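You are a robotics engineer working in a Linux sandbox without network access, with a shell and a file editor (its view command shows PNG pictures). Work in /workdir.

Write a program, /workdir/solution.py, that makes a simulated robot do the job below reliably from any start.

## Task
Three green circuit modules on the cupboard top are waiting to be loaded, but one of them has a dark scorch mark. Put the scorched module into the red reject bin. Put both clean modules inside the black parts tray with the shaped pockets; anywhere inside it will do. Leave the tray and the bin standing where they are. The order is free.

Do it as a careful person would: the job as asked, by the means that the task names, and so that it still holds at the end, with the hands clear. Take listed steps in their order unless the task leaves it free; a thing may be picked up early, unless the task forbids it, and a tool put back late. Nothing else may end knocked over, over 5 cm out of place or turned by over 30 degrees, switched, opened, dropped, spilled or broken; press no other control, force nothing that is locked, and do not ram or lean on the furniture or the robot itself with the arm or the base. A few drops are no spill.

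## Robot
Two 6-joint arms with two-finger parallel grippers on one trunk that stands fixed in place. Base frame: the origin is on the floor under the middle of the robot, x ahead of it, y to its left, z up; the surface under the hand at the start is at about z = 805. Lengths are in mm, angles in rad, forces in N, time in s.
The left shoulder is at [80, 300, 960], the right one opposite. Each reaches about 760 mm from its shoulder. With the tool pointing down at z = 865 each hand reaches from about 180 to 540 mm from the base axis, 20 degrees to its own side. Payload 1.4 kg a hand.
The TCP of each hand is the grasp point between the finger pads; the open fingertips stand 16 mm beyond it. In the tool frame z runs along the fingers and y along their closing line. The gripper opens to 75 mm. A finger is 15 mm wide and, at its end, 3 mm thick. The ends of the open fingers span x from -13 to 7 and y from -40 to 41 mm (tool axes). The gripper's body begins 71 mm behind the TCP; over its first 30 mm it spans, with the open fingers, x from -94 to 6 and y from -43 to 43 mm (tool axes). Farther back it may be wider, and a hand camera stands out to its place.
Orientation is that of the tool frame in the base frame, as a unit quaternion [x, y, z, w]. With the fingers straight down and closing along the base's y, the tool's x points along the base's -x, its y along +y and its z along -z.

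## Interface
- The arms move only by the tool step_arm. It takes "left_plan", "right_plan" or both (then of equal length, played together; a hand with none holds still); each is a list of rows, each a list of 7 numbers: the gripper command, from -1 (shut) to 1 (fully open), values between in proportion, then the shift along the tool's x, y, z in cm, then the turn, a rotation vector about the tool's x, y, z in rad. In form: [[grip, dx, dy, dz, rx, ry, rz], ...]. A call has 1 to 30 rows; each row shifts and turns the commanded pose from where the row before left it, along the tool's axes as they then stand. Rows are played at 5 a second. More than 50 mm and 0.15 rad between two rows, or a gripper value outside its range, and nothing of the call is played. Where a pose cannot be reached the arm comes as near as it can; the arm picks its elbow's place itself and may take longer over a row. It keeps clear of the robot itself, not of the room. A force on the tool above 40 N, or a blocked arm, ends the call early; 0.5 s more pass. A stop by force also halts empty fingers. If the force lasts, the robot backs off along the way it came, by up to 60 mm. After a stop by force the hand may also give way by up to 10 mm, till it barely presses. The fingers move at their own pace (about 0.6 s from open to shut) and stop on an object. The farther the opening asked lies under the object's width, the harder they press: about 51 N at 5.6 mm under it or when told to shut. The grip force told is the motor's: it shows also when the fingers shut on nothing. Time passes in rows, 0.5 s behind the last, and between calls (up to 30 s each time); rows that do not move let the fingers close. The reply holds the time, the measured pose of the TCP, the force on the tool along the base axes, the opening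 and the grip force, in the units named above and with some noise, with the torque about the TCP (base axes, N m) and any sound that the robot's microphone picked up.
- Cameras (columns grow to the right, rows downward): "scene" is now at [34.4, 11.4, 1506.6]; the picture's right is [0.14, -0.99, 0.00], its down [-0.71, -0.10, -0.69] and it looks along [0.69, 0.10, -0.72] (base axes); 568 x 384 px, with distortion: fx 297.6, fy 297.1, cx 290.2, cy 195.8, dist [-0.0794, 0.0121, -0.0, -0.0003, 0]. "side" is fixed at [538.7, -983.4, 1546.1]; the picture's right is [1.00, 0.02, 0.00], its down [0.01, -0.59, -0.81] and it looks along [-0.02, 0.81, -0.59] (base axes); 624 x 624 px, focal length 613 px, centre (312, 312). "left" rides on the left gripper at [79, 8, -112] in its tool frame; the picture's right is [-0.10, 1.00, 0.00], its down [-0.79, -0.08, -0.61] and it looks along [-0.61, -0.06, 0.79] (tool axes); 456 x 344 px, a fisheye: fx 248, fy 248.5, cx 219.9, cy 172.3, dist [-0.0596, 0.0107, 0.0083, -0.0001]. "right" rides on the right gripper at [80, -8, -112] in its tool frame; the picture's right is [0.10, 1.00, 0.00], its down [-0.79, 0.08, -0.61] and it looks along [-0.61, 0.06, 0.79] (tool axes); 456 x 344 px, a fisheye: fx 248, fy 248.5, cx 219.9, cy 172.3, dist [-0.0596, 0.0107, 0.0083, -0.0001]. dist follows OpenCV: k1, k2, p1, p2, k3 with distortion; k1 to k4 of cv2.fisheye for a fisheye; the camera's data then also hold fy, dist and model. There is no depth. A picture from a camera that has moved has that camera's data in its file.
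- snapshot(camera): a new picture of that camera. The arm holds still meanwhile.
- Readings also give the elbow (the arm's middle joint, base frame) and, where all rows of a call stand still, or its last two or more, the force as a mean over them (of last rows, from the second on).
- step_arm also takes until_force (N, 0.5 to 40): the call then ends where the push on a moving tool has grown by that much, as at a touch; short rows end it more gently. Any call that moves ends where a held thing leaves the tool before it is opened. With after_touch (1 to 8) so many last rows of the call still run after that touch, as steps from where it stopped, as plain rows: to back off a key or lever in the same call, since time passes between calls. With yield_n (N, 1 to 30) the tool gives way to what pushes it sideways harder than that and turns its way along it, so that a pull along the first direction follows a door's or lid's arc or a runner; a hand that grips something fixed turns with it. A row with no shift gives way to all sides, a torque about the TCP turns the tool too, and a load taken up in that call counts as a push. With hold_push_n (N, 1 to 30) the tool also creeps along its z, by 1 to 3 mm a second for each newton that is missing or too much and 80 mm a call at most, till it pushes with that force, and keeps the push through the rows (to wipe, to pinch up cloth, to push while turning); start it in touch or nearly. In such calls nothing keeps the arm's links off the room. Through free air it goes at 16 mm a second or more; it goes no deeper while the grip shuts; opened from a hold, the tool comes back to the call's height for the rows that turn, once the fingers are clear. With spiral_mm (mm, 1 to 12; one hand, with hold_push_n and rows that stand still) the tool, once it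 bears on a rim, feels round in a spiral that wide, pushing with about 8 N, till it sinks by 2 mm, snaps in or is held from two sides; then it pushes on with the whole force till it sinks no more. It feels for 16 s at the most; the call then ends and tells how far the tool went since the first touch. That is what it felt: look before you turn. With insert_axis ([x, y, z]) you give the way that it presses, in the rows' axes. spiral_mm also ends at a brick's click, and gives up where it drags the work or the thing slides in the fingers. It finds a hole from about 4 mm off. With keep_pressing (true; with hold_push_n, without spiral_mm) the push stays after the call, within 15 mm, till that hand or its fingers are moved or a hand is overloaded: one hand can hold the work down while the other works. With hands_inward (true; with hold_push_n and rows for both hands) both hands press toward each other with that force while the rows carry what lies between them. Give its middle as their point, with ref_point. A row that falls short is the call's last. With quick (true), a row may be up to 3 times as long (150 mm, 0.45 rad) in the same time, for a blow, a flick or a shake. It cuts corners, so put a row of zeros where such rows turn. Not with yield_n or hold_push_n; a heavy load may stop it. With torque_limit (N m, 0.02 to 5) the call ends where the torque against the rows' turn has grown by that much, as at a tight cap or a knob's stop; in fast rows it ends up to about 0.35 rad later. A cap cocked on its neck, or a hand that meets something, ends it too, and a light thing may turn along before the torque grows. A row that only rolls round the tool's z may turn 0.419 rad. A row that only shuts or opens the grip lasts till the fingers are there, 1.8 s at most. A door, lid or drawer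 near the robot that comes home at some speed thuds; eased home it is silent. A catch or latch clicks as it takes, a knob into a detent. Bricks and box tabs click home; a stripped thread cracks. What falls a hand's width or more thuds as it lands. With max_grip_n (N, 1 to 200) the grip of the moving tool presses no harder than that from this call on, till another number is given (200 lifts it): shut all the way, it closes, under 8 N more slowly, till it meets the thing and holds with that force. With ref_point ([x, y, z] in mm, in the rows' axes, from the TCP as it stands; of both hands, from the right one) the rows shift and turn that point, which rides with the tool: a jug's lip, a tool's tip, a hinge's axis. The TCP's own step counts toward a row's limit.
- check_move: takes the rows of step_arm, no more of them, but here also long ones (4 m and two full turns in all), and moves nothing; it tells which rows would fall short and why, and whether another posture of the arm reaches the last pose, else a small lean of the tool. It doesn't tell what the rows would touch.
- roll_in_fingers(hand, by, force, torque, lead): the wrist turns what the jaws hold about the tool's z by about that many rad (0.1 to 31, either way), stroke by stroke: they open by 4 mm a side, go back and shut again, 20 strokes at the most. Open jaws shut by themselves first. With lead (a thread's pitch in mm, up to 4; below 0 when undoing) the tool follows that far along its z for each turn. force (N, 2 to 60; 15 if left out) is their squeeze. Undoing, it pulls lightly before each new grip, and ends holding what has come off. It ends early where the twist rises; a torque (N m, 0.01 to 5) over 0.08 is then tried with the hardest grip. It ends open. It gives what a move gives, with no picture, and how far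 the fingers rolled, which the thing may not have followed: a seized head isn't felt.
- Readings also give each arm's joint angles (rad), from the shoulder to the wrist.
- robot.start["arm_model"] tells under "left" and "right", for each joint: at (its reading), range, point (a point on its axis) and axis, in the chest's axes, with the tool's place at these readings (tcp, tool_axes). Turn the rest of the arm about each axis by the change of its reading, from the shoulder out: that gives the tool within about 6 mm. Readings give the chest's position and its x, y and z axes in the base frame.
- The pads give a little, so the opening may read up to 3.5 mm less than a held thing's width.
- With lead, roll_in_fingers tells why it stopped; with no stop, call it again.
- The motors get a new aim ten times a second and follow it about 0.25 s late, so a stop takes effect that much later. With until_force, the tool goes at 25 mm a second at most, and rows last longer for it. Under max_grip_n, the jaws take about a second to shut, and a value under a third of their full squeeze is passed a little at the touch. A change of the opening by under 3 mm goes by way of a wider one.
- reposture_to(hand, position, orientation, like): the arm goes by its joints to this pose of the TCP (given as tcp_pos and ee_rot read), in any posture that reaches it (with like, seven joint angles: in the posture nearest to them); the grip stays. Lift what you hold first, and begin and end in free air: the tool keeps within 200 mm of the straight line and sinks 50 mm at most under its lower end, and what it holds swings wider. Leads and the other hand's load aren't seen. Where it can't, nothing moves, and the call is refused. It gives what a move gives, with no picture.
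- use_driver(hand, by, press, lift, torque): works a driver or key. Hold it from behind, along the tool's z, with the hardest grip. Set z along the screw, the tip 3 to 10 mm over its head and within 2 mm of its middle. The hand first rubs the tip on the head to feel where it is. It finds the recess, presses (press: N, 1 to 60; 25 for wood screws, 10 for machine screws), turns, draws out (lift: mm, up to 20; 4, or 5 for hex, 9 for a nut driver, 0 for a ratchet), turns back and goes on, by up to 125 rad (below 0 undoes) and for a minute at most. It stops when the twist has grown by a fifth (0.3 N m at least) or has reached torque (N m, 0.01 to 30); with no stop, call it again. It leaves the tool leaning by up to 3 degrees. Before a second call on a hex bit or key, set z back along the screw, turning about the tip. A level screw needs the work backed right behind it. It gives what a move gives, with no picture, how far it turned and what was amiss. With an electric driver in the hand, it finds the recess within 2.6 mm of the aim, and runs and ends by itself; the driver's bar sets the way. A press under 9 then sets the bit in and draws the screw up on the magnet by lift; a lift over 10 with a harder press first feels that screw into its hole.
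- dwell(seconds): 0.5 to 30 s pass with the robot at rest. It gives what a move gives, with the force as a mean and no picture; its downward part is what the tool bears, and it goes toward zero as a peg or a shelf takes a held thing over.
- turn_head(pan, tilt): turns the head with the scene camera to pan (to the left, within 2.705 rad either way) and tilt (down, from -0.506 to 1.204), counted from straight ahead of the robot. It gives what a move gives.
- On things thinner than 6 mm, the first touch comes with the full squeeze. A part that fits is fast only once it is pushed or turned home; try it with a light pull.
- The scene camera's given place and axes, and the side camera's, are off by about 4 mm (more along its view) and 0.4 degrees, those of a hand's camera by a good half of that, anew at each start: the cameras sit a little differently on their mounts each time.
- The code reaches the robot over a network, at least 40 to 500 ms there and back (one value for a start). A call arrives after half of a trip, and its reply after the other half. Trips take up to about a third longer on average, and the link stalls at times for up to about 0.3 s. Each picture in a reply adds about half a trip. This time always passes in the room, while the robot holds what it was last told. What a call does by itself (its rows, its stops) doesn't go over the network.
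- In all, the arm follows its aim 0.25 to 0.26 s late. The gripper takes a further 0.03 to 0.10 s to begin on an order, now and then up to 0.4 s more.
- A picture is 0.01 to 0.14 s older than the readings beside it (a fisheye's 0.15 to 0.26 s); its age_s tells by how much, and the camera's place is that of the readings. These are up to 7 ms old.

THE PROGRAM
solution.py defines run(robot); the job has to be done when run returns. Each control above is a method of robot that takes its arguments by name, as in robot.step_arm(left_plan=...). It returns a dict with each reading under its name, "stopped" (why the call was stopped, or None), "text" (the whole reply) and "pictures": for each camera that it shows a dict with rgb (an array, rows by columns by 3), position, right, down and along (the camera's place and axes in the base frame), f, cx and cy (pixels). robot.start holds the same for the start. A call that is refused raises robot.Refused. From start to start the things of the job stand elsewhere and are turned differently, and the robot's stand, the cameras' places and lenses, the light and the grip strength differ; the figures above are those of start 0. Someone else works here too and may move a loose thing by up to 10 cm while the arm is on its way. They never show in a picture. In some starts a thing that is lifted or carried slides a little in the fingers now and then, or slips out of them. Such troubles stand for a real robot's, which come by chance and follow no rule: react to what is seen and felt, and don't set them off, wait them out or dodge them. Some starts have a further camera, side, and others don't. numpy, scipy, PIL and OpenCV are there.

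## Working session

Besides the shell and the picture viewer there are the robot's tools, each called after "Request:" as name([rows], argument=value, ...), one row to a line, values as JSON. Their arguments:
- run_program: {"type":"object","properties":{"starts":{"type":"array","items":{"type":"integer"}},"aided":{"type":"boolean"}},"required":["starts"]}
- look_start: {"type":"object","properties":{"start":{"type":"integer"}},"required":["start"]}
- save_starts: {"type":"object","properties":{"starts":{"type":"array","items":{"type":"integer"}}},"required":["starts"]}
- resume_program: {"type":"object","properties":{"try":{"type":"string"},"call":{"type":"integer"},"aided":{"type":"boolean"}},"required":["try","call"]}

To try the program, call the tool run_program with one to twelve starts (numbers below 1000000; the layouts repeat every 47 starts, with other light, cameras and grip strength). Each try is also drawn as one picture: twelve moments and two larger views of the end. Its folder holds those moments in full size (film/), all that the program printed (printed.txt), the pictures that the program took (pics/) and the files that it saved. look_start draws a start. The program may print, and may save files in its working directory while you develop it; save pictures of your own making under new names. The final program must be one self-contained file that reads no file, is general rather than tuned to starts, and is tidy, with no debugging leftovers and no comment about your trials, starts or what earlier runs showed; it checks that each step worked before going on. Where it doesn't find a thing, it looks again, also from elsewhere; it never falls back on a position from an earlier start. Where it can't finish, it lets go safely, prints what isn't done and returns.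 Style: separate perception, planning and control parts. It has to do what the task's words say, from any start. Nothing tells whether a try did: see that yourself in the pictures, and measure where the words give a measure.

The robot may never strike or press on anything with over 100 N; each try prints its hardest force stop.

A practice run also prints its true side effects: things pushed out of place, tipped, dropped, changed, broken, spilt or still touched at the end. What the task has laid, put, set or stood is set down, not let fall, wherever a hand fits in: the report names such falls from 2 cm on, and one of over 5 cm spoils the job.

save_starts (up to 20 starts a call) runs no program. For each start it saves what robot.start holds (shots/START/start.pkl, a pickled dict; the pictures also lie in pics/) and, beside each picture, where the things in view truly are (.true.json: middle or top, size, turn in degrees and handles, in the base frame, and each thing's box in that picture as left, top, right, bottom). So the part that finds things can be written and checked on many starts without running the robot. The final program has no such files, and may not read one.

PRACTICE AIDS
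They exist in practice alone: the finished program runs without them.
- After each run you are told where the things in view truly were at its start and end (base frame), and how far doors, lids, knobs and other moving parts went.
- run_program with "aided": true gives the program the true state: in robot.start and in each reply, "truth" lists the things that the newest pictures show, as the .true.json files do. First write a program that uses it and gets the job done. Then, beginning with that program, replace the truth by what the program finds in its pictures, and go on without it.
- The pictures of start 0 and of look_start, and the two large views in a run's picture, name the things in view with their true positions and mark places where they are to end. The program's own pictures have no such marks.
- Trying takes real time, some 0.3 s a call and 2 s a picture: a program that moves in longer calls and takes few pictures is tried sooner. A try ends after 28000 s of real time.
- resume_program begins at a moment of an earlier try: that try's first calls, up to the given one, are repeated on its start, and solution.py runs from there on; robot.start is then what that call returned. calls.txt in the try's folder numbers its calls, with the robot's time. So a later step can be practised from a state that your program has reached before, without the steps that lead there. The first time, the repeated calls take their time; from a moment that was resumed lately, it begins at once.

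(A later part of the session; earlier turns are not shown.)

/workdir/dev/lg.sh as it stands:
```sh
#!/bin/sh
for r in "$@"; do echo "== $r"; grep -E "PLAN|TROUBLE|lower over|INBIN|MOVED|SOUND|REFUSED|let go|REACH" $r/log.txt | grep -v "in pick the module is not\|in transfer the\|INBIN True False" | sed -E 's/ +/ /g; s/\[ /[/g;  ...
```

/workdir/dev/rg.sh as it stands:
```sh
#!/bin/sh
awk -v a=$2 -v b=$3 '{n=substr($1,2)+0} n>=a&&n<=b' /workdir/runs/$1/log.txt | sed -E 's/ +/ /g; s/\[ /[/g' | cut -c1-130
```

Request:
run_program(starts=[280,243,249,239,240,267,277,274,254,327,279,271], aided=true)

```text
start 280: the program ran to its end; ended at 241 s after 173 calls; force stops 1, the hardest at 40 N; side effects: none; picture: runs/062_start280/film.png
truly, at the start (base frame, mm): scorched control module middle [426.0, -207.0, 820.0], turned 89.0 degrees; red reject bin middle [784.0, -318.0, 867.0], turned -180.0 degrees; control module middle [442.0, -90.0, 820.0], turned 105.0 degrees; high parts tray middle [559.0, 273.0, 847.0], turned 61.0 degrees; control module middle [639.0, -85.0, 820.0], turned 79.0 degrees
truly, at the end (base frame, mm): scorched control module middle [790.0, -291.0, 824.0], turned -159.0 degrees; red reject bin middle [784.0, -318.0, 867.0], turned 180.0 degrees; control module middle [511.0, 358.0, 886.0], turned 109.0 degrees; high parts tray middle [559.0, 273.0, 847.0], turned 61.0 degrees; control module middle [491.0, 219.0, 886.0], turned -165.0 degrees
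truly, parts that move: right stock cupboard door turns from 0 (shut) to 88 (open) degrees: 0 at the start, 0 to 0 on the way, 0 at the end
All three modules are sorted.

start 243: the program ran to its end; ended at 298 s after 156 calls; force stops 0; side effects: none; picture: runs/062_start243/film.png
truly, at the start (base frame, mm): scorched control module middle [457.0, -308.0, 820.0], turned 66.0 degrees; red reject bin middle [761.0, -318.0, 867.0], turned -3.0 degrees; control module middle [408.0, -10.0, 820.0], turned 172.0 degrees; high parts tray middle [567.0, 316.0, 847.0], turned 82.0 degrees; control module middle [718.0, -27.0, 820.0], turned 87.0 degrees
truly, at the end (base frame, mm): scorched control module middle [775.0, -352.0, 824.0], turned 180.0 degrees; red reject bin middle [762.0, -318.0, 867.0], turned -3.0 degrees; control module middle [504.0, 394.0, 886.0], turned 115.0 degrees; high parts tray middle [567.0, 316.0, 847.0], turned 82.0 degrees; control module middle [501.0, 237.0, 886.0], turned -140.0 degrees
truly, parts that move: right stock cupboard door turns from 0 (shut) to 88 (open) degrees: 0 at the start, 0 to 0 on the way, 0 at the end
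Looking again: the module is not where it was seen.
All three modules are sorted.

start 249: the program ran to its end; ended at 245 s after 168 calls; force stops 0; side effects: none; picture: runs/062_start249/film.png
truly, at the start (base frame, mm): scorched control module middle [424.0, -122.0, 820.0], turned -80.0 degrees; red reject bin middle [775.0, -77.0, 867.0], turned -152.0 degrees; control module middle [388.0, 106.0, 820.0], turned 85.0 degrees; high parts tray middle [627.0, 383.0, 847.0], turned 1.0 degrees; control module middle [560.0, 52.0, 820.0], turned 20.0 degrees
truly, at the end (base frame, mm): scorched control module middle [764.0, -67.0, 824.0], turned -59.0 degrees; red reject bin middle [776.0, -76.0, 867.0], turned -153.0 degrees; control module middle [562.0, 430.0, 886.0], turned 139.0 degrees; high parts tray middle [627.0, 383.0, 847.0], turned 1.0 degrees; control module middle [580.0, 286.0, 886.0], turned 56.0 degrees
truly, parts that move: middle stock cupboard door turns from 0 (shut) to 88 (open) degrees: 0 at the start, 0 to 0 on the way, 0 at the end
All three modules are sorted.

start 239: the program ran to its end; ended at 383 s after 245 calls; force stops 0; side effects: none; picture: runs/062_start239/film.png
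truly, at the start (base frame, mm): scorched control module middle [446.0, -392.0, 820.0], turned -137.0 degrees; red reject bin middle [802.0, -375.0, 867.0], turned 25.0 degrees; control module middle [468.0, -227.0, 820.0], turned -122.0 degrees; high parts tray middle [609.0, 213.0, 847.0], turned -97.0 degrees; control module middle [684.0, -138.0, 820.0], turned 118.0 degrees
truly, at the end (base frame, mm): scorched control module middle [794.0, -383.0, 824.0], turned -179.0 degrees; red reject bin middle [798.0, -375.0, 867.0], turned 26.0 degrees; control module middle [539.0, 155.0, 886.0], turned 126.0 degrees; high parts tray middle [609.0, 213.0, 847.0], turned -97.0 degrees; control module middle [601.0, 300.0, 886.0], turned 38.0 degrees
All three modules are sorted.

start 240: the program ran to its end; ended at 283 s after 191 calls; force stops 0; side effects: none; picture: runs/062_start240/film.png
truly, at the start (base frame, mm): scorched control module middle [429.0, -434.0, 820.0], turned -8.0 degrees; red reject bin middle [778.0, -421.0, 867.0], turned 135.0 degrees; control module middle [465.0, -221.0, 820.0], turned 101.0 degrees; high parts tray middle [601.0, 161.0, 847.0], turned -21.0 degrees; control module middle [710.0, -168.0, 820.0], turned 98.0 degrees
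truly, at the end (base frame, mm): scorched control module middle [765.0, -442.0, 824.0], turned -92.0 degrees; red reject bin middle [779.0, -422.0, 867.0], turned 135.0 degrees; control module middle [508.0, 108.0, 886.0], turned -159.0 degrees; high parts tray middle [601.0, 161.0, 847.0], turned -21.0 degrees; control module middle [575.0, 236.0, 886.0], turned -164.0 degrees
truly, parts that move: right stock cupboard door turns from 0 (shut) to 88 (open) degrees: 0 at the start, 0 to 0 on the way, 0 at the end
Looking again: the module is not where it was seen.
All three modules are sorted.

start 267: the program ran to its end; ended at 258 s after 166 calls; force stops 0; side effects: none; picture: runs/062_start267/film.png
truly, at the start (base frame, mm): scorched control module middle [391.0, -97.0, 820.0], turned 120.0 degrees; red reject bin middle [702.0, -40.0, 867.0], turned 92.0 degrees; control module middle [397.0, 156.0, 820.0], turned -2.0 degrees; high parts tray middle [538.0, 469.0, 847.0], turned -9.0 degrees; control module middle [655.0, 149.0, 820.0], turned 174.0 degrees
truly, at the end (base frame, mm): scorched control module middle [705.0, -37.0, 824.0], turned -115.0 degrees; red reject bin middle [702.0, -40.0, 867.0], turned 92.0 degrees; control module middle [471.0, 509.0, 886.0], turned 125.0 degrees; high parts tray middle [538.0, 469.0, 847.0], turned -9.0 degrees; control module middle [529.0, 382.0, 886.0], turned -144.0 degrees
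truly, parts that move: middle stock cupboard door turns from 0 (shut) to 88 (open) degrees: 0 at the start, 0 to 0 on the way, 0 at the end
Looking again: the module is not where it was seen.
Looking again: the right arm stopped: stopped in row 10 (right hand): the held thing left the tool; the commanded pose is now the measured one.
All three modules are sorted.

start 277: the program ran to its end; ended at 314 s after 171 calls; force stops 0; side effects: none; picture: runs/062_start277/film.png
truly, at the start (base frame, mm): scorched control module middle [441.0, -81.0, 820.0], turned 50.0 degrees; red reject bin middle [789.0, -43.0, 867.0], turned 95.0 degrees; control module middle [432.0, 99.0, 820.0], turned -112.0 degrees; high parts tray middle [570.0, 539.0, 847.0], turned -29.0 degrees; control module middle [606.0, 39.0, 820.0], turned 177.0 degrees
truly, at the end (base frame, mm): scorched control module middle [764.0, -45.0, 824.0], turned -68.0 degrees; red reject bin middle [788.0, -43.0, 867.0], turned 95.0 degrees; control module middle [494.0, 576.0, 886.0], turned 105.0 degrees; high parts tray middle [570.0, 539.0, 847.0], turned -30.0 degrees; control module middle [580.0, 438.0, 886.0], turned -161.0 degrees
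Looking again: the fingers did not shut on the module as planned.
All three modules are sorted.

start 274: the program ran to its end; ended at 716 s after 441 calls; force stops 0; side effects: none; picture: runs/062_start274/film.png
truly, at the start (base frame, mm): scorched control module middle [560.0, -160.0, 820.0], turned -126.0 degrees; red reject bin middle [815.0, -226.0, 867.0], turned 173.0 degrees; control module middle [539.0, 7.0, 820.0], turned -110.0 degrees; high parts tray middle [667.0, 418.0, 847.0], turned 19.0 degrees; control module middle [746.0, 55.0, 820.0], turned -94.0 degrees
truly, at the end (base frame, mm): scorched control module middle [803.0, -268.0, 824.0], turned -171.0 degrees; red reject bin middle [815.0, -226.0, 867.0], turned 173.0 degrees; control module middle [622.0, 337.0, 886.0], turned 154.0 degrees; high parts tray middle [667.0, 418.0, 847.0], turned 20.0 degrees; control module middle [645.0, 501.0, 886.0], turned 64.0 degrees
Looking again: the module hangs too far out of the fingers.
Looking again: the module hangs too far out of the fingers.
Looking again: the fingers did not shut on the module as planned.
Looking again: the fingers did not shut on the module as planned.
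Looking again: the left arm stopped: stopped in row 10 (left hand): the held thing left the tool; the commanded pose is now the measured one.
All three modules are sorted.

start 254: the program ran to its end; ended at 285 s after 169 calls; force stops 0; side effects: none; picture: runs/062_start254/film.png
truly, at the start (base frame, mm): scorched control module middle [369.0, -381.0, 820.0], turned -89.0 degrees; red reject bin middle [806.0, -372.0, 867.0], turned -170.0 degrees; control module middle [437.0, -149.0, 820.0], turned 121.0 degrees; high parts tray middle [583.0, 282.0, 847.0], turned -134.0 degrees; control module middle [637.0, -158.0, 820.0], turned -76.0 degrees
truly, at the end (base frame, mm): scorched control module middle [804.0, -335.0, 824.0], turned -61.0 degrees; red reject bin middle [806.0, -372.0, 867.0], turned -170.0 degrees; control module middle [556.0, 212.0, 886.0], turned -176.0 degrees; high parts tray middle [583.0, 282.0, 847.0], turned -135.0 degrees; control module middle [548.0, 366.0, 885.0], turned 90.0 degrees
All three modules are sorted.

start 327: the program ran to its end; ended at 296 s after 176 calls; force stops 1, the hardest at 40 N; side effects: none; picture: runs/062_start327/film.png
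truly, at the start (base frame, mm): scorched control module middle [426.0, -207.0, 820.0], turned 89.0 degrees; red reject bin middle [784.0, -318.0, 867.0], turned -180.0 degrees; control module middle [442.0, -90.0, 820.0], turned 105.0 degrees; high parts tray middle [559.0, 273.0, 847.0], turned 61.0 degrees; control module middle [639.0, -85.0, 820.0], turned 79.0 degrees
truly, at the end (base frame, mm): scorched control module middle [776.0, -306.0, 824.0], turned -171.0 degrees; red reject bin middle [779.0, -317.0, 867.0], turned -179.0 degrees; control module middle [512.0, 359.0, 886.0], turned 110.0 degrees; high parts tray middle [559.0, 273.0, 847.0], turned 61.0 degrees; control module middle [490.0, 210.0, 886.0], turned -161.0 degrees
truly, parts that move: right stock cupboard door turns from 0 (shut) to 88 (open) degrees: 0 at the start, 0 to 0 on the way, 0 at the end
Looking again: the right arm stopped: stopped in row 1 (right hand): the force on the tool passed its limit at 40 N (the readings are from after the stop); the commanded pose is now the measured one.
Looking again: the module is not where it was seen.
All three modules are sorted.

start 279: the program ran to its end; ended at 244 s after 173 calls; force stops 0; side effects: none; picture: runs/062_start279/film.png
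truly, at the start (base frame, mm): scorched control module middle [410.0, -295.0, 820.0], turned 75.0 degrees; red reject bin middle [738.0, -333.0, 867.0], turned 63.0 degrees; control module middle [474.0, -84.0, 820.0], turned 13.0 degrees; high parts tray middle [617.0, 314.0, 847.0], turned 179.0 degrees; control module middle [633.0, -71.0, 820.0], turned 114.0 degrees
truly, at the end (base frame, mm): scorched control module middle [706.0, -328.0, 824.0], turned -135.0 degrees; red reject bin middle [738.0, -333.0, 867.0], turned 63.0 degrees; control module middle [558.0, 370.0, 886.0], turned 47.0 degrees; high parts tray middle [617.0, 314.0, 847.0], turned 180.0 degrees; control module middle [547.0, 224.0, 886.0], turned 54.0 degrees
truly, parts that move: right stock cupboard door turns from 0 (shut) to 88 (open) degrees: 0 at the start, 0 to 0 on the way, 0 at the end
All three modules are sorted.

start 271: the program ran to its end; ended at 286 s after 199 calls; force stops 0; side effects: none; picture: runs/062_start271/film.png
truly, at the start (base frame, mm): scorched control module middle [390.0, 8.0, 820.0], turned 113.0 degrees; red reject bin middle [703.0, -99.0, 867.0], turned 130.0 degrees; control module middle [420.0, 153.0, 820.0], turned 100.0 degrees; high parts tray middle [527.0, 433.0, 847.0], turned 90.0 degrees; control module middle [667.0, 152.0, 820.0], turned 95.0 degrees
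truly, at the end (base frame, mm): scorched control module middle [681.0, -114.0, 824.0], turned -152.0 degrees; red reject bin middle [703.0, -99.0, 867.0], turned 130.0 degrees; control module middle [450.0, 484.0, 886.0], turned 139.0 degrees; high parts tray middle [527.0, 433.0, 847.0], turned 90.0 degrees; control module middle [555.0, 367.0, 886.0], turned 48.0 degrees
truly, parts that move: middle stock cupboard door turns from 0 (shut) to 88 (open) degrees: 0 at the start, 0 to 0 on the way, 0 at the end
Looking again: the left arm stopped: stopped in row 9 (left hand): the held thing left the tool; the commanded pose is now the measured one.
All three modules are sorted.
```

```bash
cd /workdir && for r in 280 327; do sh dev/lg.sh runs/062_start$r | head -12; done; n=$(grep -m1 "TROUBLE in follow" runs/062_start280/log.txt | sed -E 's/^\[([0-9]+)\].*/\1/'); sh dev/rg.sh 062_start280 $((n-12)) $((n+5)); echo; n=$(grep -m1 "TROUBLE in follow" runs/062_start327/log.txt | sed -E 's/^\[([0-9]+)\].*/\1/'); sh dev/rg.sh 062_start327 $((n-12)) $((n+8))
```

```text
== runs/062_start280
[8] right S [421 -209 805 88] $89 pinchE-25 None
[44] lower over 28.941932879674255 pred [777 -298 926] yaw -136 tilt 91 low 862 true ([744, -303, 874], -88, 81, [809, 939])
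[45] TROUBLE in follow the right arm stopped: stopped in row 3 (right hand): the force on the tool passed its limit at 40 N (the readings are from aft
[52] INBIN True True
[56] left c [438 -92 805 104] $9 pinch2+24 None
[85] lower over -6.454278485056079 pred [509 352 879] yaw 109 tilt 0 low 864 true ([514, 359, 886], 109, 0, [871, 902])
[93] right c [634 -88 805 78] $44 pinch2-12 [409 -26 805 111]
[127] lower over -2.8472536985201486 pred [412 -26 817] yaw 111 tilt 0 low 802 true ([420, -26, 822], 110, 2, [805, 838])
[135] left c [413 -28 805 108] $9 pinch2+12 None
[165] lower over -5.565503340705277 pred [492 214 879] yaw -165 tilt 1 low 864 true ([492, 215, 886], -166, 0, [871, 901])
[173] none
== runs/062_start327
[8] right S [426 -206 805 88] $102 pinchE-12 None
[40] lower over 25.556398509395876 pred [765 -295 914] yaw -148 tilt 76 low 849 true ([735, -301, 873], -120, 67, [809, 938])
[42] TROUBLE in follow the right arm stopped: stopped in row 1 (right hand): the force on the tool passed its limit at 40 N (the readings are from aft
[47] let go
[54] INBIN True True
[56] left c [442 -90 805 104] $9 pinch2+24 None
[59] TROUBLE in sight not where it was seen
[62] let go
[66] left c [469 -141 805 102] $13 pinch2+34 None
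[96] lower over -7.174061275226791 pred [512 355 880] yaw 110 tilt 1 low 865 true ([514, 361, 887], 110, 1, [870, 903])
[104] right c [638 -85 805 79] $46 pinch2-12 [411 -23 805 111]
[35] fingers m0.82 [-3.1 0.8 0.9 -0.5 0.1 -0.1]
[35] hold slid 3.1123815879581223 w 15.6
[36] move 4 [737.3 -326.1 1031.1] lag [-2.1 -2. -8.6] F [0.4, -1.3, 0.6] w 15.6
[37] move 4 [740.7 -326. 1019.1] lag [-2.6 -2.3 2.1] F [-1.7, 0.4, -1.4] w 15.6
[38] move 4 [744.1 -324.9 986.8] lag [-3.2 -1.6 -7.4] F [-12.8, -0.9, -4.2] w 15.6
[39] move 4 [747.1 -325.1 970.4] lag [-3.1 -1.7 -0.8] F [-14.4, 0.6, -2.0] w 15.6
[40] move 4 [752.4 -324.8 959.7] lag [-0.4 -1.3 11.6] F [8.7, -0.4, 2.3] w 15.6
[41] move 4 [760.4 -325.7 960.6] lag [6.5 -2. 35.8] F [7.0, -0.2, 5.8] w 15.6
[42] move 1 [760.2 -325.9 980. ] lag [9.4 -2.2 32.3] F [-15.8, -0.2, 0.1] w 15.6
[44] lower over 28.941932879674255 pred [777.8 -298.7 926.4] yaw -136 tilt 91 low 862 true ([744.0, -303.0, 874.0], -88.0, 81, [80
[45] TROUBLE in follow the right arm stopped: stopped in row 3 (right hand): the force on the tool passed its limit at 40 N (the r
[46] move 6 [752.8 -326.9 962.1] lag [2. -3.2 14.4] F [10.6, -0.8, 1.5] w 16.0
[47] move 2 [752.8 -327. 963.5] lag [2. -3.3 15.8] F [11.6, 0.4, 3.6] w 28.0
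[48] move 4 [736.1 -326.5 970.7] lag [-2.6 -0.3 -10.3] F [11.4, -0.4, 2.6] w 28.2
[49] move 10 [720. -326.6 1167.4] lag [-0.6 -0.5 -2.5] F [9.4, 0.3, 3.7] w 28.2
[50] move 29 [694.7 -365.1 1037.2] lag [-1.1 1.7 6.9] F [10.6, -2.7, 2.5] w 75.1

[31] fingers m0.65 [-0. -1. 0.2 0.1 0.8 0.3]
[31] hold slid 1.1144454617139843 w 15.9
[32] move 4 [738.9 -320.4 1056.7] lag [-1.7 -1.1 -5.3] F [-15.0, -0.9, -5.2] w 15.9
[33] move 4 [743.4 -320.1 1030.3] lag [-1.1 -1. -8.2] F [3.2, -0.2, 0.7] w 15.9
[34] move 4 [745.7 -319.6 1004.7] lag [-2.2 -0.6 -10.2] F [5.2, 0.5, -1.0] w 15.9
[35] move 4 [749.8 -319.7 987.8] lag [-2.2 -0.5 -3.4] F [-13.4, -0.9, -3.5] w 15.9
[36] move 4 [753.6 -320.7 957. ] lag [-1.1 -1.4 -10.3] F [15.6, -0.5, 0.9] w 15.9
[37] move 4 [759.6 -320.2 964.1] lag [1.7 -1.2 20.7] F [-12.1, 0.7, -0.1] w 15.8
[38] move 1 [761. -319.7 970.6] lag [3.9 -0.7 18.7] F [-16.3, -0.3, -2.8] w 15.8
[40] lower over 25.556398509395876 pred [765.5 -295.3 914.9] yaw -148 tilt 76 low 849 true ([735.0, -301.0, 873.0], -120.0, 67, [8
[41] move 6 [757.1 -320.2 952.7] lag [-0. -1.2 0.8] F [-25.8, -1.0, -5.1] w 16.1
[42] TROUBLE in follow the right arm stopped: stopped in row 1 (right hand): the force on the tool passed its limit at 40 N (the r
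[42] TROUBLE in transfer the right arm stopped: stopped in row 1 (right hand): the force on the tool passed its limit at 40 N (the
[43] move 2 [759.9 -323.4 949.3] lag [2.4 0.1 11. ] F [9.4, -1.6, -0.3] w 0.0
[44] move 6 [759.9 -323.4 949.2] lag [2.4 0.1 10.9] F [8.8, 0.2, 0.5] w 0.0
[45] move 2 [758. -327.4 960.3] lag [0.5 -3.9 22. ] F [-12.4, 0.0, -2.8] w 45.8
[46] move 3 [739.8 -326.2 982. ] lag [-3.8 0. 4.7] F [15.1, -1.6, 2.6] w 45.8
[47] move 3 [739.4 -327. 1032.6] lag [-2.4 -0.8 9.4] F [12.4, -0.2, 3.2] w 45.8
[47] let go
[48] move 24 [194.3 -513.8 1073.5] lag [-2.4 -1.8 2.6] F [0.6, -2.3, 1.5] w 45.8
```

```bash
cd /workdir && cat > dev/t40.py <<'E'
import re,glob,numpy as np
rows=[]
for f in sorted(glob.glob('runs/0[456]*/log.txt')):
    plan=None
    for l in open(f):
        if 'PLAN' in l: plan=l
        if 'lower over' in l and plan and ' S ' in plan and plan.strip().endswith('None') and 'true (' in l:
            v=[float(x) for x in re.findall(r'-?\d+\.?\d*',l.split('over')[1])]
            over,p,tilt,low,t,tt,foot=v[0],np.array(v[1:4]),v[5],v[6],np.array(v[7:10]),v[11],v[12]
            side=300 if 'left' in plan else -300
            r=p[:2]-[60,side];d=np.linalg.norm(r);r/=d
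            e=t-p
            rows.append((tilt,d,e[:2]@r,e[:2]@[-r[1],r[0]],e[2],tt-tilt,over,foot,f.split('/')[1][9:],plan.split()[-2]))
for r in sorted(rows)[-60:]: print('t%3.0f d%3.0f rad%4.0f lat%4.0f dz%4.0f dt%4.0f over%4.0f foot%4.0f %s %s'%r)
E
python3 dev/t40.py
```

```text
t  1 d404 rad  -4 lat   0 dz  -0 dt  -1 over   1 foot 805 107 pinchE+0
t  1 d551 rad -12 lat   5 dz   1 dt   1 over   1 foot 805 274 deep-12
t  3 d423 rad  -4 lat  -2 dz   1 dt  -2 over  -1 foot 805 114 pinch2+24
t  8 d493 rad   3 lat   6 dz  -0 dt  -2 over  -2 foot 809 109 pinch+12
t 15 d576 rad -10 lat   6 dz  -1 dt   2 over   2 foot 809 110 pinch2+24
t 16 d566 rad  -4 lat   7 dz  -0 dt  -3 over  -4 foot 809 103 pinch2+12
t 19 d608 rad -10 lat  -7 dz  -2 dt  -5 over   1 foot 809 114 pinch2+34
t 24 d606 rad  -8 lat   5 dz  -0 dt  -1 over  -2 foot 809 101 pinch+24
t 29 d600 rad  -1 lat  -1 dz   1 dt  -2 over  -2 foot 809 148 pinch+12
t 30 d589 rad  -5 lat -16 dz  -0 dt  -5 over  -1 foot 809 95 pinch2+12
t 31 d583 rad  -7 lat  -9 dz   7 dt   1 over   0 foot 808 105 pinch2+0
t 38 d633 rad  -5 lat  -1 dz  -4 dt   0 over   4 foot 809 112 pinch2+0
t 39 d618 rad  -2 lat  12 dz  -2 dt   0 over   3 foot 809 111 pinchM+12
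t 39 d626 rad   4 lat  -6 dz   2 dt   1 over   1 foot 809 104 pinch+0
t 44 d617 rad  -1 lat -10 dz   0 dt  -1 over  -0 foot 805 80 pinch2-12
t 45 d691 rad -14 lat   3 dz -11 dt  -1 over  13 foot 809 154 pinchE+12
t 49 d600 rad  -2 lat  10 dz  -9 dt  -4 over   7 foot 808 115 pinch2+0
t 50 d651 rad  -5 lat  -2 dz -10 dt  -2 over   7 foot 809 106 pinchM+0
t 51 d641 rad  -6 lat  -5 dz  -5 dt  -5 over   4 foot 809 100 pinch2+0
t 52 d647 rad -11 lat  -3 dz  -4 dt   0 over   4 foot 809 279 pinch2+0
t 52 d696 rad -14 lat   7 dz -17 dt  -1 over  17 foot 809 107 pinchE+12
t 54 d643 rad   0 lat -15 dz   3 dt  -2 over  -9 foot 809 271 pinch2+0
t 54 d654 rad  -5 lat  10 dz -11 dt   0 over  10 foot 809 123 pinchE+0
t 54 d675 rad   1 lat  -4 dz  -6 dt  -1 over   6 foot 809 168 pinch2+24
t 58 d663 rad   0 lat  -1 dz   0 dt  -2 over  -0 foot 809 126 pinchM+0
t 58 d667 rad  -4 lat  10 dz -12 dt  -1 over  10 foot 809 123 pinchE+0
t 58 d698 rad -15 lat   7 dz -32 dt  -4 over  37 foot 809 107 pinchE+0
t 62 d701 rad  -1 lat   9 dz -13 dt   1 over  12 foot 809 146 endA+0
t 65 d668 rad   1 lat  -8 dz   8 dt   0 over -11 foot 809 94 pinch2-12
t 68 d707 rad   1 lat  -3 dz   3 dt  -1 over  -4 foot 809 239 pinchE+0
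t 69 d669 rad  -3 lat  -3 dz  -1 dt  -2 over   3 foot 809 267 pinchM-12
t 75 d747 rad -22 lat   1 dz -18 dt  -3 over  18 foot 809 274 pinchE-12
t 76 d669 rad -14 lat   1 dz -12 dt -11 over  13 foot 809 74 pinchE-25
t 76 d706 rad -31 lat  -5 dz -42 dt  -9 over  26 foot 809 327 pinchE-12
t 77 d714 rad -10 lat   0 dz -12 dt  -1 over  10 foot 809 240 endA-12
t 77 d721 rad  -6 lat   7 dz -12 dt  -6 over  10 foot 809 144 pinch2+0
t 77 d729 rad  -6 lat  -6 dz  -6 dt  -4 over   5 foot 809 145 deep+0
t 78 d676 rad -10 lat   2 dz  -8 dt  -2 over   8 foot 809 96 pinchE-25
t 78 d728 rad -10 lat   2 dz -12 dt  -2 over  10 foot 809 113 endA-12
t 79 d713 rad   7 lat  -6 dz -11 dt  -1 over  12 foot 809 99 endA-12
t 79 d723 rad  -8 lat   6 dz -12 dt  -1 over  11 foot 809 160 endA-12
t 80 d674 rad  -5 lat -12 dz  -8 dt  -2 over   9 foot 809 79 pinchM-25
t 80 d737 rad -25 lat   1 dz  -9 dt  -1 over   8 foot 809 277 deep-12
t 80 d760 rad  -5 lat  -7 dz  -8 dt  -4 over   9 foot 809 249 endA+0
t 82 d691 rad -23 lat  -4 dz -17 dt  -3 over  18 foot 809 121 pinchE-25
t 84 d706 rad   1 lat  -4 dz  -4 dt  -3 over   2 foot 809 149 pinchE-25
t 84 d735 rad  -5 lat   1 dz -19 dt  -2 over  19 foot 809 254 deep-12
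t 86 d698 rad   2 lat  -8 dz  -1 dt  -3 over   1 foot 809 102 pinchE-25
t 86 d703 rad  -7 lat  -1 dz  -9 dt  -3 over   9 foot 809 243 pinchE-25
t 87 d714 rad -33 lat  -3 dz -42 dt -10 over  21 foot 809 45 pinchE-25
t 91 d718 rad -34 lat  -4 dz -52 dt -10 over  29 foot 809 280 pinchE-25
```

```bash
cd /workdir && ls runs/062_start280/pics | head -30; grep -n "^def \|^class \|^    def " src/c_perception.py; sed -n '/^def align_module/,/^def [a-z_]*(/p' src/c_perception.py; sed -n '/^def find_again/,/^def label/p' src/c_perception.py | head -70
```

```text
000_left.json
000_left.png
000_right.json
000_right.png
000_scene.json
000_scene.png
000_side.json
000_side.png
010_scene.json
010_scene.png
014_right.json
014_right.png
017_right.json
017_right.png
023_right.json
023_right.png
035_right.json
035_right.png
040_scene.json
040_scene.png
042_right.json
042_right.png
052_scene.json
052_scene.png
053_side.json
053_side.png
063_right.json
063_right.png
068_scene.json
068_scene.png
23:def fill(image, points, colour):
29:def blur(image, sigma):
33:class View:
36:    def __init__(self, picture):
50:    def project(self, points):
61:    def hide(self, solids, border):
67:    def sample(self, points):
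74:    def eye_in(self, frame):
77:    def pixel_size_at(self, frame):
82:class Module:
90:    def face_down(self):
94:    def steep(self):
98:    def on_table(self):
104:def flat_grid(half, cell):
111:def draw_module(frame, eye, scorched, grid, backdrop):
121:    def paint(outline, foot, top, colour):
135:def widened(mask, cells):
140:def detail(image, mask, sigma, from_behind):
153:def resting(view, frame, height):
159:def backdrop_at(spot):
163:def search_module(view, spot, radius, attitudes, cell=3.0):
173:    def sweep(a, b):
190:def shade_of(view, frame):
199:def compare_module(view, frame, scorched, sigma, backdrop):
237:def align_module(view, start, slack, scorched, backdrop, pivot=np.eye(4)):
260:def within(frame, half_size, points):
265:def table_colour(view):
274:def green_spots(view, height, count, region, cell=4.0):
292:def cast(frame, eye, points, height):
298:def covers(module, eye, points):
305:def distinct(modules, eye):
314:def modules_at(view, spot, attitudes):
328:def find_modules(view, tray, known, count):
335:    def over_tray(points):
348:def label(modules, untouched, handled):
354:    def shade(module):
366:def find_again(view, module, search):
371:    def fit(start):
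384:def find_in_fingers(view, tool, held, scorched):
386:    def fit(start):
402:def bin_holds_module(view, frame, cell=4.0):
412:class Silhouette:
417:    def __init__(self, view, likeness, solids, turns):
422:    def pixels(self, points):
425:    def cover(self, frame):
431:    def overlap(self, frame):
439:    def refine(self, frame, step, calls):
451:    def find(self):
464:    def track(self, frame):
471:def bin_in(view):
478:def tray_in(view):
def align_module(view, start, slack, scorched, backdrop, pivot=np.eye(4)):
    """Refine a module's pose, from coarse to fine, till its drawing lies on the picture.

    The slack counts in the axes of the pivot, which is a pose in the module's frame.
    Whether it is scorched, and the backdrop (the colour round it), are None if they are not known.
    """
    axes, lever = pivot[:3, :3].T, np.cross(pivot[:3, 3], np.eye(3))
    to_pivot = np.block([[axes, axes @ lever], [np.zeros((3, 3)), axes]])
    frame = start
    for sigma, tilt in ((4, 0.1), (2, 0.6), (1, 1)):     # only fine detail tells the tilt
        stiffness = to_pivot.T / np.multiply(slack, (1, 1, 1, tilt, tilt, 1)) ** 2
        marked = shade_of(view, frame) < SCORCH_SHADE if scorched is None else scorched
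        for _ in range(8):
            match, seen, normal, gradient = compare_module(view, frame, marked, sigma, backdrop)
            moved = inverse(start @ pivot) @ frame @ pivot
            pull = stiffness @ np.r_[moved[:3, 3], to_vector(moved[:3, :3])]
            step = np.linalg.solve(normal + stiffness @ to_pivot, gradient - pull)
            frame = frame @ pose(from_vector(step[3:]), step[:3])
            if np.linalg.norm(step * [1, 1, 1, 40, 40, 40]) < 0.1 * sigma:
                break
    return Module(frame, float(match), float(seen), shade_of(view, frame), marked)


def within(frame, half_size, points):
def find_again(view, module, search):
    """A known module in a close picture, from a camera whose place is only roughly known."""
    spot = np.r_[module.pose[:2, 3], apply(module.pose, MODULE_POINTS)[:, 2].min()]
    attitudes = about("z", np.radians([-12, -6, 0, 6, 12])) @ module.pose[:3, :3]

    def fit(start):
        slack = HAND_SLACK if module.on_table else LOOSE_SLACK
        return align_module(view, start, slack, module.scorched, backdrop_at(spot))

    best = fit(module.pose)
    for height in (0, 25, -20) if search else ():
        other = fit(search_module(view, spot + (0, 0, height), 54, attitudes))
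        best = other if other.match > best.match + 0.02 else best
        if best.match > SURE_MATCH:
            break
    return best


def find_in_fingers(view, tool, held, scorched):
    """A module that was held at a pose in the tool frame, and may have slid or swung since."""
    def fit(start):
        eye = view.eye_in(tool @ start)
        edge_on = abs(eye[2]) < 0.42 * np.linalg.norm(eye)
        slack = np.multiply(GRIP_SLACK, 0.05 if edge_on else 1)
        return align_module(view, tool @ start, slack, scorched, None, inverse(start))

    module = fit(held)
    if module.match > SURE_MATCH:
        return module
    starts = [pose(about("y", turn / 4), (x, 0, 10 + z)) @ shifted(held, (0, 0, -10))
              for x, z, turn in product((-10, -5, 0, 5, 10), (-2, 3, 8), range(-2, 3))]
    starts.sort(key=lambda start: -compare_module(view, tool @ start, scorched, 2, None)[0])
    other = max(map(fit, starts[:3]), key=lambda module: module.match)
    return other if other.match > module.match + 0.08 else module


def bin_holds_module(view, frame, cell=4.0):
    """Whether a good patch of what is seen through the bin's open top is not red."""
    x, y = np.meshgrid(*(np.arange(6 - half, half - 6, cell) for half in BIN_INSIDE))
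    points = apply(frame, np.stack([x, y, np.full(x.shape, 30)], -1))
    colour, free = view.sample(points)
    through_top = (np.abs(cast(frame, view.pose[:3, 3], points, BIN_RIM)) < BIN_INSIDE).all(-1)
    covered = free & through_top & (colour[..., 1] > 0.6 * colour[..., 0])
    return bool(covered.sum() * cell ** 2 > 1200)


class Silhouette:
    """Finds a level thing by how its convex solids cover the pixels that look like it."""

    FINE = 2

    def __init__(self, view, likeness, solids, turns):
        self.view, self.solids, self.turns = view, solids, turns
        self.likeness = cv2.resize((likeness.clip(-1, 1) * view.free).astype(np.float32), None,
                                   fx=self.FINE, fy=self.FINE, interpolation=cv2.INTER_LINEAR)

    def pixels(self, points):
        return ((self.view.project(points) + 0.5) * self.FINE - 0.5).astype(np.float32)

    def cover(self, frame):
        mask = np.zeros(self.likeness.shape, np.uint8)
        for solid in self.solids:
            fill(mask, self.pixels(apply(frame, solid)), 1)
        return mask.view(bool)

    def overlap(self, frame):
        """How well the thing at that pose agrees with the picture, from 0 to 1."""
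        inside = self.cover(frame)
        around = widened(inside, 8 * self.FINE) & ~inside
        hits = (self.likeness[inside] > 0).sum()
```

```bash
cd /workdir && sed -n 1,22p src/c_perception.py; sed -n '/^def resting/,/^def align_module/p' src/c_perception.py; cat > dev/t41.py <<'E'
import glob,re,os,cv2,numpy as np
tiles=[]
for d in sorted(glob.glob('runs/062_*')):
    lines=open(d+'/log.txt').read().split('\n');plan=None;call=None
    for l in lines:
        if 'PLAN' in l: plan=l
        if 'hold slid' in l: last=int(l[1:l.index(']')])
        if 'lower over' in l and ' S ' in plan and plan.strip().endswith('None') and call is None: call=last-2
    snaps=[int(l.split()[0]) for l in open(d+'/calls.txt') if 'snapshot' in l]
    pics=[p for p in sorted(glob.glob(d+'/pics/*.png')) if '/000_' not in p]
    p=pics[snaps.index(call)];im=cv2.imread(p)
    red=(im[...,2].astype(int)-im[...,1]>60);y,x=np.nonzero(red);cx,cy=int(np.median(x)),int(np.median(y))-25
    t=cv2.resize(im[max(cy-55,0):max(cy-55,0)+110,cx-55:cx+55],None,fx=3,fy=3,interpolation=cv2.INTER_CUBIC);cv2.putText(t,d[-3:],(4,16),0,.6,(0,255,255));tiles.append(t)
cv2.imwrite('view/over.png',np.vstack([np.hstack(tiles[i:i+4]) for i in (0,4,8)]))
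E
python3 dev/t41.py
```

```text
# ======================================================================================
# Perception
# ======================================================================================

ALL_TURNS = np.radians(np.arange(0, 360, 10))
LEVEL = about("z", ALL_TURNS)
FLIPPED = LEVEL @ FACE_DOWN[:3, :3]
ON_EDGE = np.concatenate([LEVEL @ about(axis, np.radians(-96)) for axis in "xy"])
TIPPED, TIPPED_OVER = (
    np.array([about("z", side) @ about("y", tilt) @ about("z", yaw) for tilt, stride in tilts
              for side in ALL_TURNS[::stride] for yaw in np.radians(np.arange(0, 360, 15))])
    for tilts in ([(0.3, 6), (0.7, 3)], [(np.pi - 0.6, 3)]))
# How far a pose may lie from where it is expected, along and about its three axes.
LEVEL_SLACK = (30, 30, 0.1, 0.001, 0.001, 0.4)
TIPPED_SLACK = (30, 30, 4, 0.1, 0.1, 0.4)
HAND_SLACK = (30, 30, 20, 0.05, 0.05, 0.4)
LOOSE_SLACK = (30, 30, 30, 0.3, 0.3, 0.4)
GRIP_SLACK = (4, 1, 4, 0.005, 0.08, 0.005)
SURE_MATCH, FAIR_MATCH, FAINT_MATCH = 0.7, 0.55, 0.3
SCORCH_SHADE = 0.62


def resting(view, frame, height):
    """A module's pose, moved along the line of sight till its lowest point is at that height."""
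    ray = frame[:3, 3] - view.pose[:3, 3]
    return shifted(frame, ray * (height - apply(frame, MODULE_POINTS)[:, 2].min()) / ray[2])


def backdrop_at(spot):
    return TABLE_COLOUR if spot[2] < TABLE_Z + TRAY_DECK / 2 else TRAY_COLOUR


def search_module(view, spot, radius, attitudes, cell=3.0):
    """Best pose of a module that rests within the radius of a spot, in one of the attitudes."""
    plane = raised(pose(np.eye(3), spot), BOARD_TOP)
    image, free = view.sample(apply(plane, flat_grid(90 + radius, cell / 2)))
    image, free = blur(image, 1.0)[::2, ::2], free[::2, ::2].astype(np.float32)
    eye = view.eye_in(plane)
    from_behind = attitudes[0, :, 2] @ eye < 0
    image = detail(image, free, 0.7, from_behind).mean(-1) * free
    grid, best = flat_grid(90, cell), (-np.inf, None)

    def sweep(a, b):
        return cv2.matchTemplate(a, b, cv2.TM_CCORR)

    for axes, scorched in product(attitudes, {False, not from_behind}):
        frame = pose(axes, -BOARD_TOP * axes[:, 2])
        colour, _, cover = draw_module(frame, eye, scorched, grid, backdrop_at(spot))
        mask = widened(cover, 1).astype(np.float32)
        drawn = detail(colour, np.ones_like(mask), 0.9, from_behind).mean(-1) * mask
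        power = np.maximum(sweep(free, drawn ** 2), 0.5 * (drawn ** 2).sum() + 1e-6)
        score = sweep(image, drawn) / np.sqrt(power * (sweep(image ** 2, mask).clip(0) + 1))
        _, top, _, at = cv2.minMaxLoc(score)
        if top > best[0]:
            x, y = (np.array(at) - (len(score) - 1) / 2) * cell
            best = (top, shifted(plane @ frame, (x, y, 0)))
    return resting(view, best[1], spot[2])


def shade_of(view, frame):
    """Brightness at the place of the scorch mark relative to the bare board (nan: not seen)."""
    if view.eye_in(frame)[2] < 0:
        return np.nan
    colour, free = view.sample(apply(frame, np.stack([MARK_SPOTS, PLAIN_SPOTS])))
    mark, plain = (np.median(c[f] if f.any() else c) for c, f in zip(colour[..., 1], free))
    return float(mark / max(plain, 1))


def compare_module(view, frame, scorched, sigma, backdrop):
    """Compare the picture with a module drawn at a pose, both blurred by sigma.

    Returns the correlation, the share in sight, and the normal equations for a better pose.
    """
    middle, pixel = np.array([0, 0, BOARD_TOP]), view.pixel_size_at(frame)
    eye = view.eye_in(frame)
    from_behind = eye[2] < 0
    backdrop = TABLE_COLOUR if from_behind else backdrop
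    screen = pose(Rotation.align_vectors([eye - middle], [[0, 0, 1]])[0].as_matrix(), middle)
    cell = max(np.clip(0.7 * pixel, 0.8, 1.6), sigma / 2)
    grid, distance = flat_grid(85, cell), np.linalg.norm(eye - middle)
    drawn, height, cover = draw_module(inverse(screen), np.array([0, 0, distance]), scorched,
                                       grid, backdrop or GREEN)
    image, free = view.sample(apply(frame @ screen, grid))
    used = widened(cover, 2 + sigma / cell if backdrop else -1) & free
    if abs(eye[2]) < 2 * BOARD_TOP or used.sum() <= 0.15 * cover.sum():
        return 0.0, 0.0, np.zeros((6, 6)), np.zeros(6)

    drawn = detail(blur(drawn, 0.6 * pixel / cell), used, sigma / cell, from_behind)
    image = detail(image, used, sigma / cell, from_behind)
    power = np.mean(drawn[used] ** 2) + 1e-6
    image *= np.sqrt(power / (np.mean(image[used] ** 2) + 1e-6))
    error = image - drawn
    weight = 1 / (1 + blur((error ** 2).mean(-1) * used, 1.5)[used] / (0.6 * sigma * power))

    slope_y, slope_x = (g[used] for g in np.gradient((drawn + image) / 2, cell, axis=(0, 1)))
    slope_z = (slope_x * grid[used][:, :1] + slope_y * grid[used][:, 1:2]) / distance
    ray = apply(screen, grid[used]) - eye
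    depth = (np.abs(height[used] - eye[2]) / np.abs(ray[:, 2]).clip(1)).clip(0.6, 1.6)[:, None]
    slope = np.stack([slope_x, slope_y, slope_z], -1) @ screen[:3, :3].T / depth[..., None]
    lever = (eye + ray * depth)[:, None]
    jacobian = -np.concatenate([slope, np.cross(lever, slope)], -1).reshape(-1, 6)
    trusted = jacobian.T * np.repeat(weight, 3) * (cell / np.hypot(sigma, pixel)) ** 2 / (5 * power)
    match = np.mean(image[used] * drawn[used]) / power
    return match, free[cover].mean(), trusted @ jacobian, trusted @ error[used].ravel()


def align_module(view, start, slack, scorched, backdrop, pivot=np.eye(4)):Traceback (most recent call last):
  File "/workdir/dev/t41.py", line 11, in <module>
    p=pics[snaps.index(call)];im=cv2.imread(p)
           ~~~~~~~~~~~^^^^^^
ValueError: 178 is not in list
```

View /workdir/view/over.png

```text
The path /workdir/view/over.png does not exist. Please provide a valid path.
```

```bash
cd /workdir && sed -i 's/p=pics\[snaps.index(call)\]/p=pics[min((i for i in range(len(snaps)) if "scene" in pics[i]),key=lambda i:abs(snaps[i]-call))]/' dev/t41.py && python3 dev/t41.py; grep -h REFUSED runs/062_*/log.txt | cut -c1-250
```

```text
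(no output)
```

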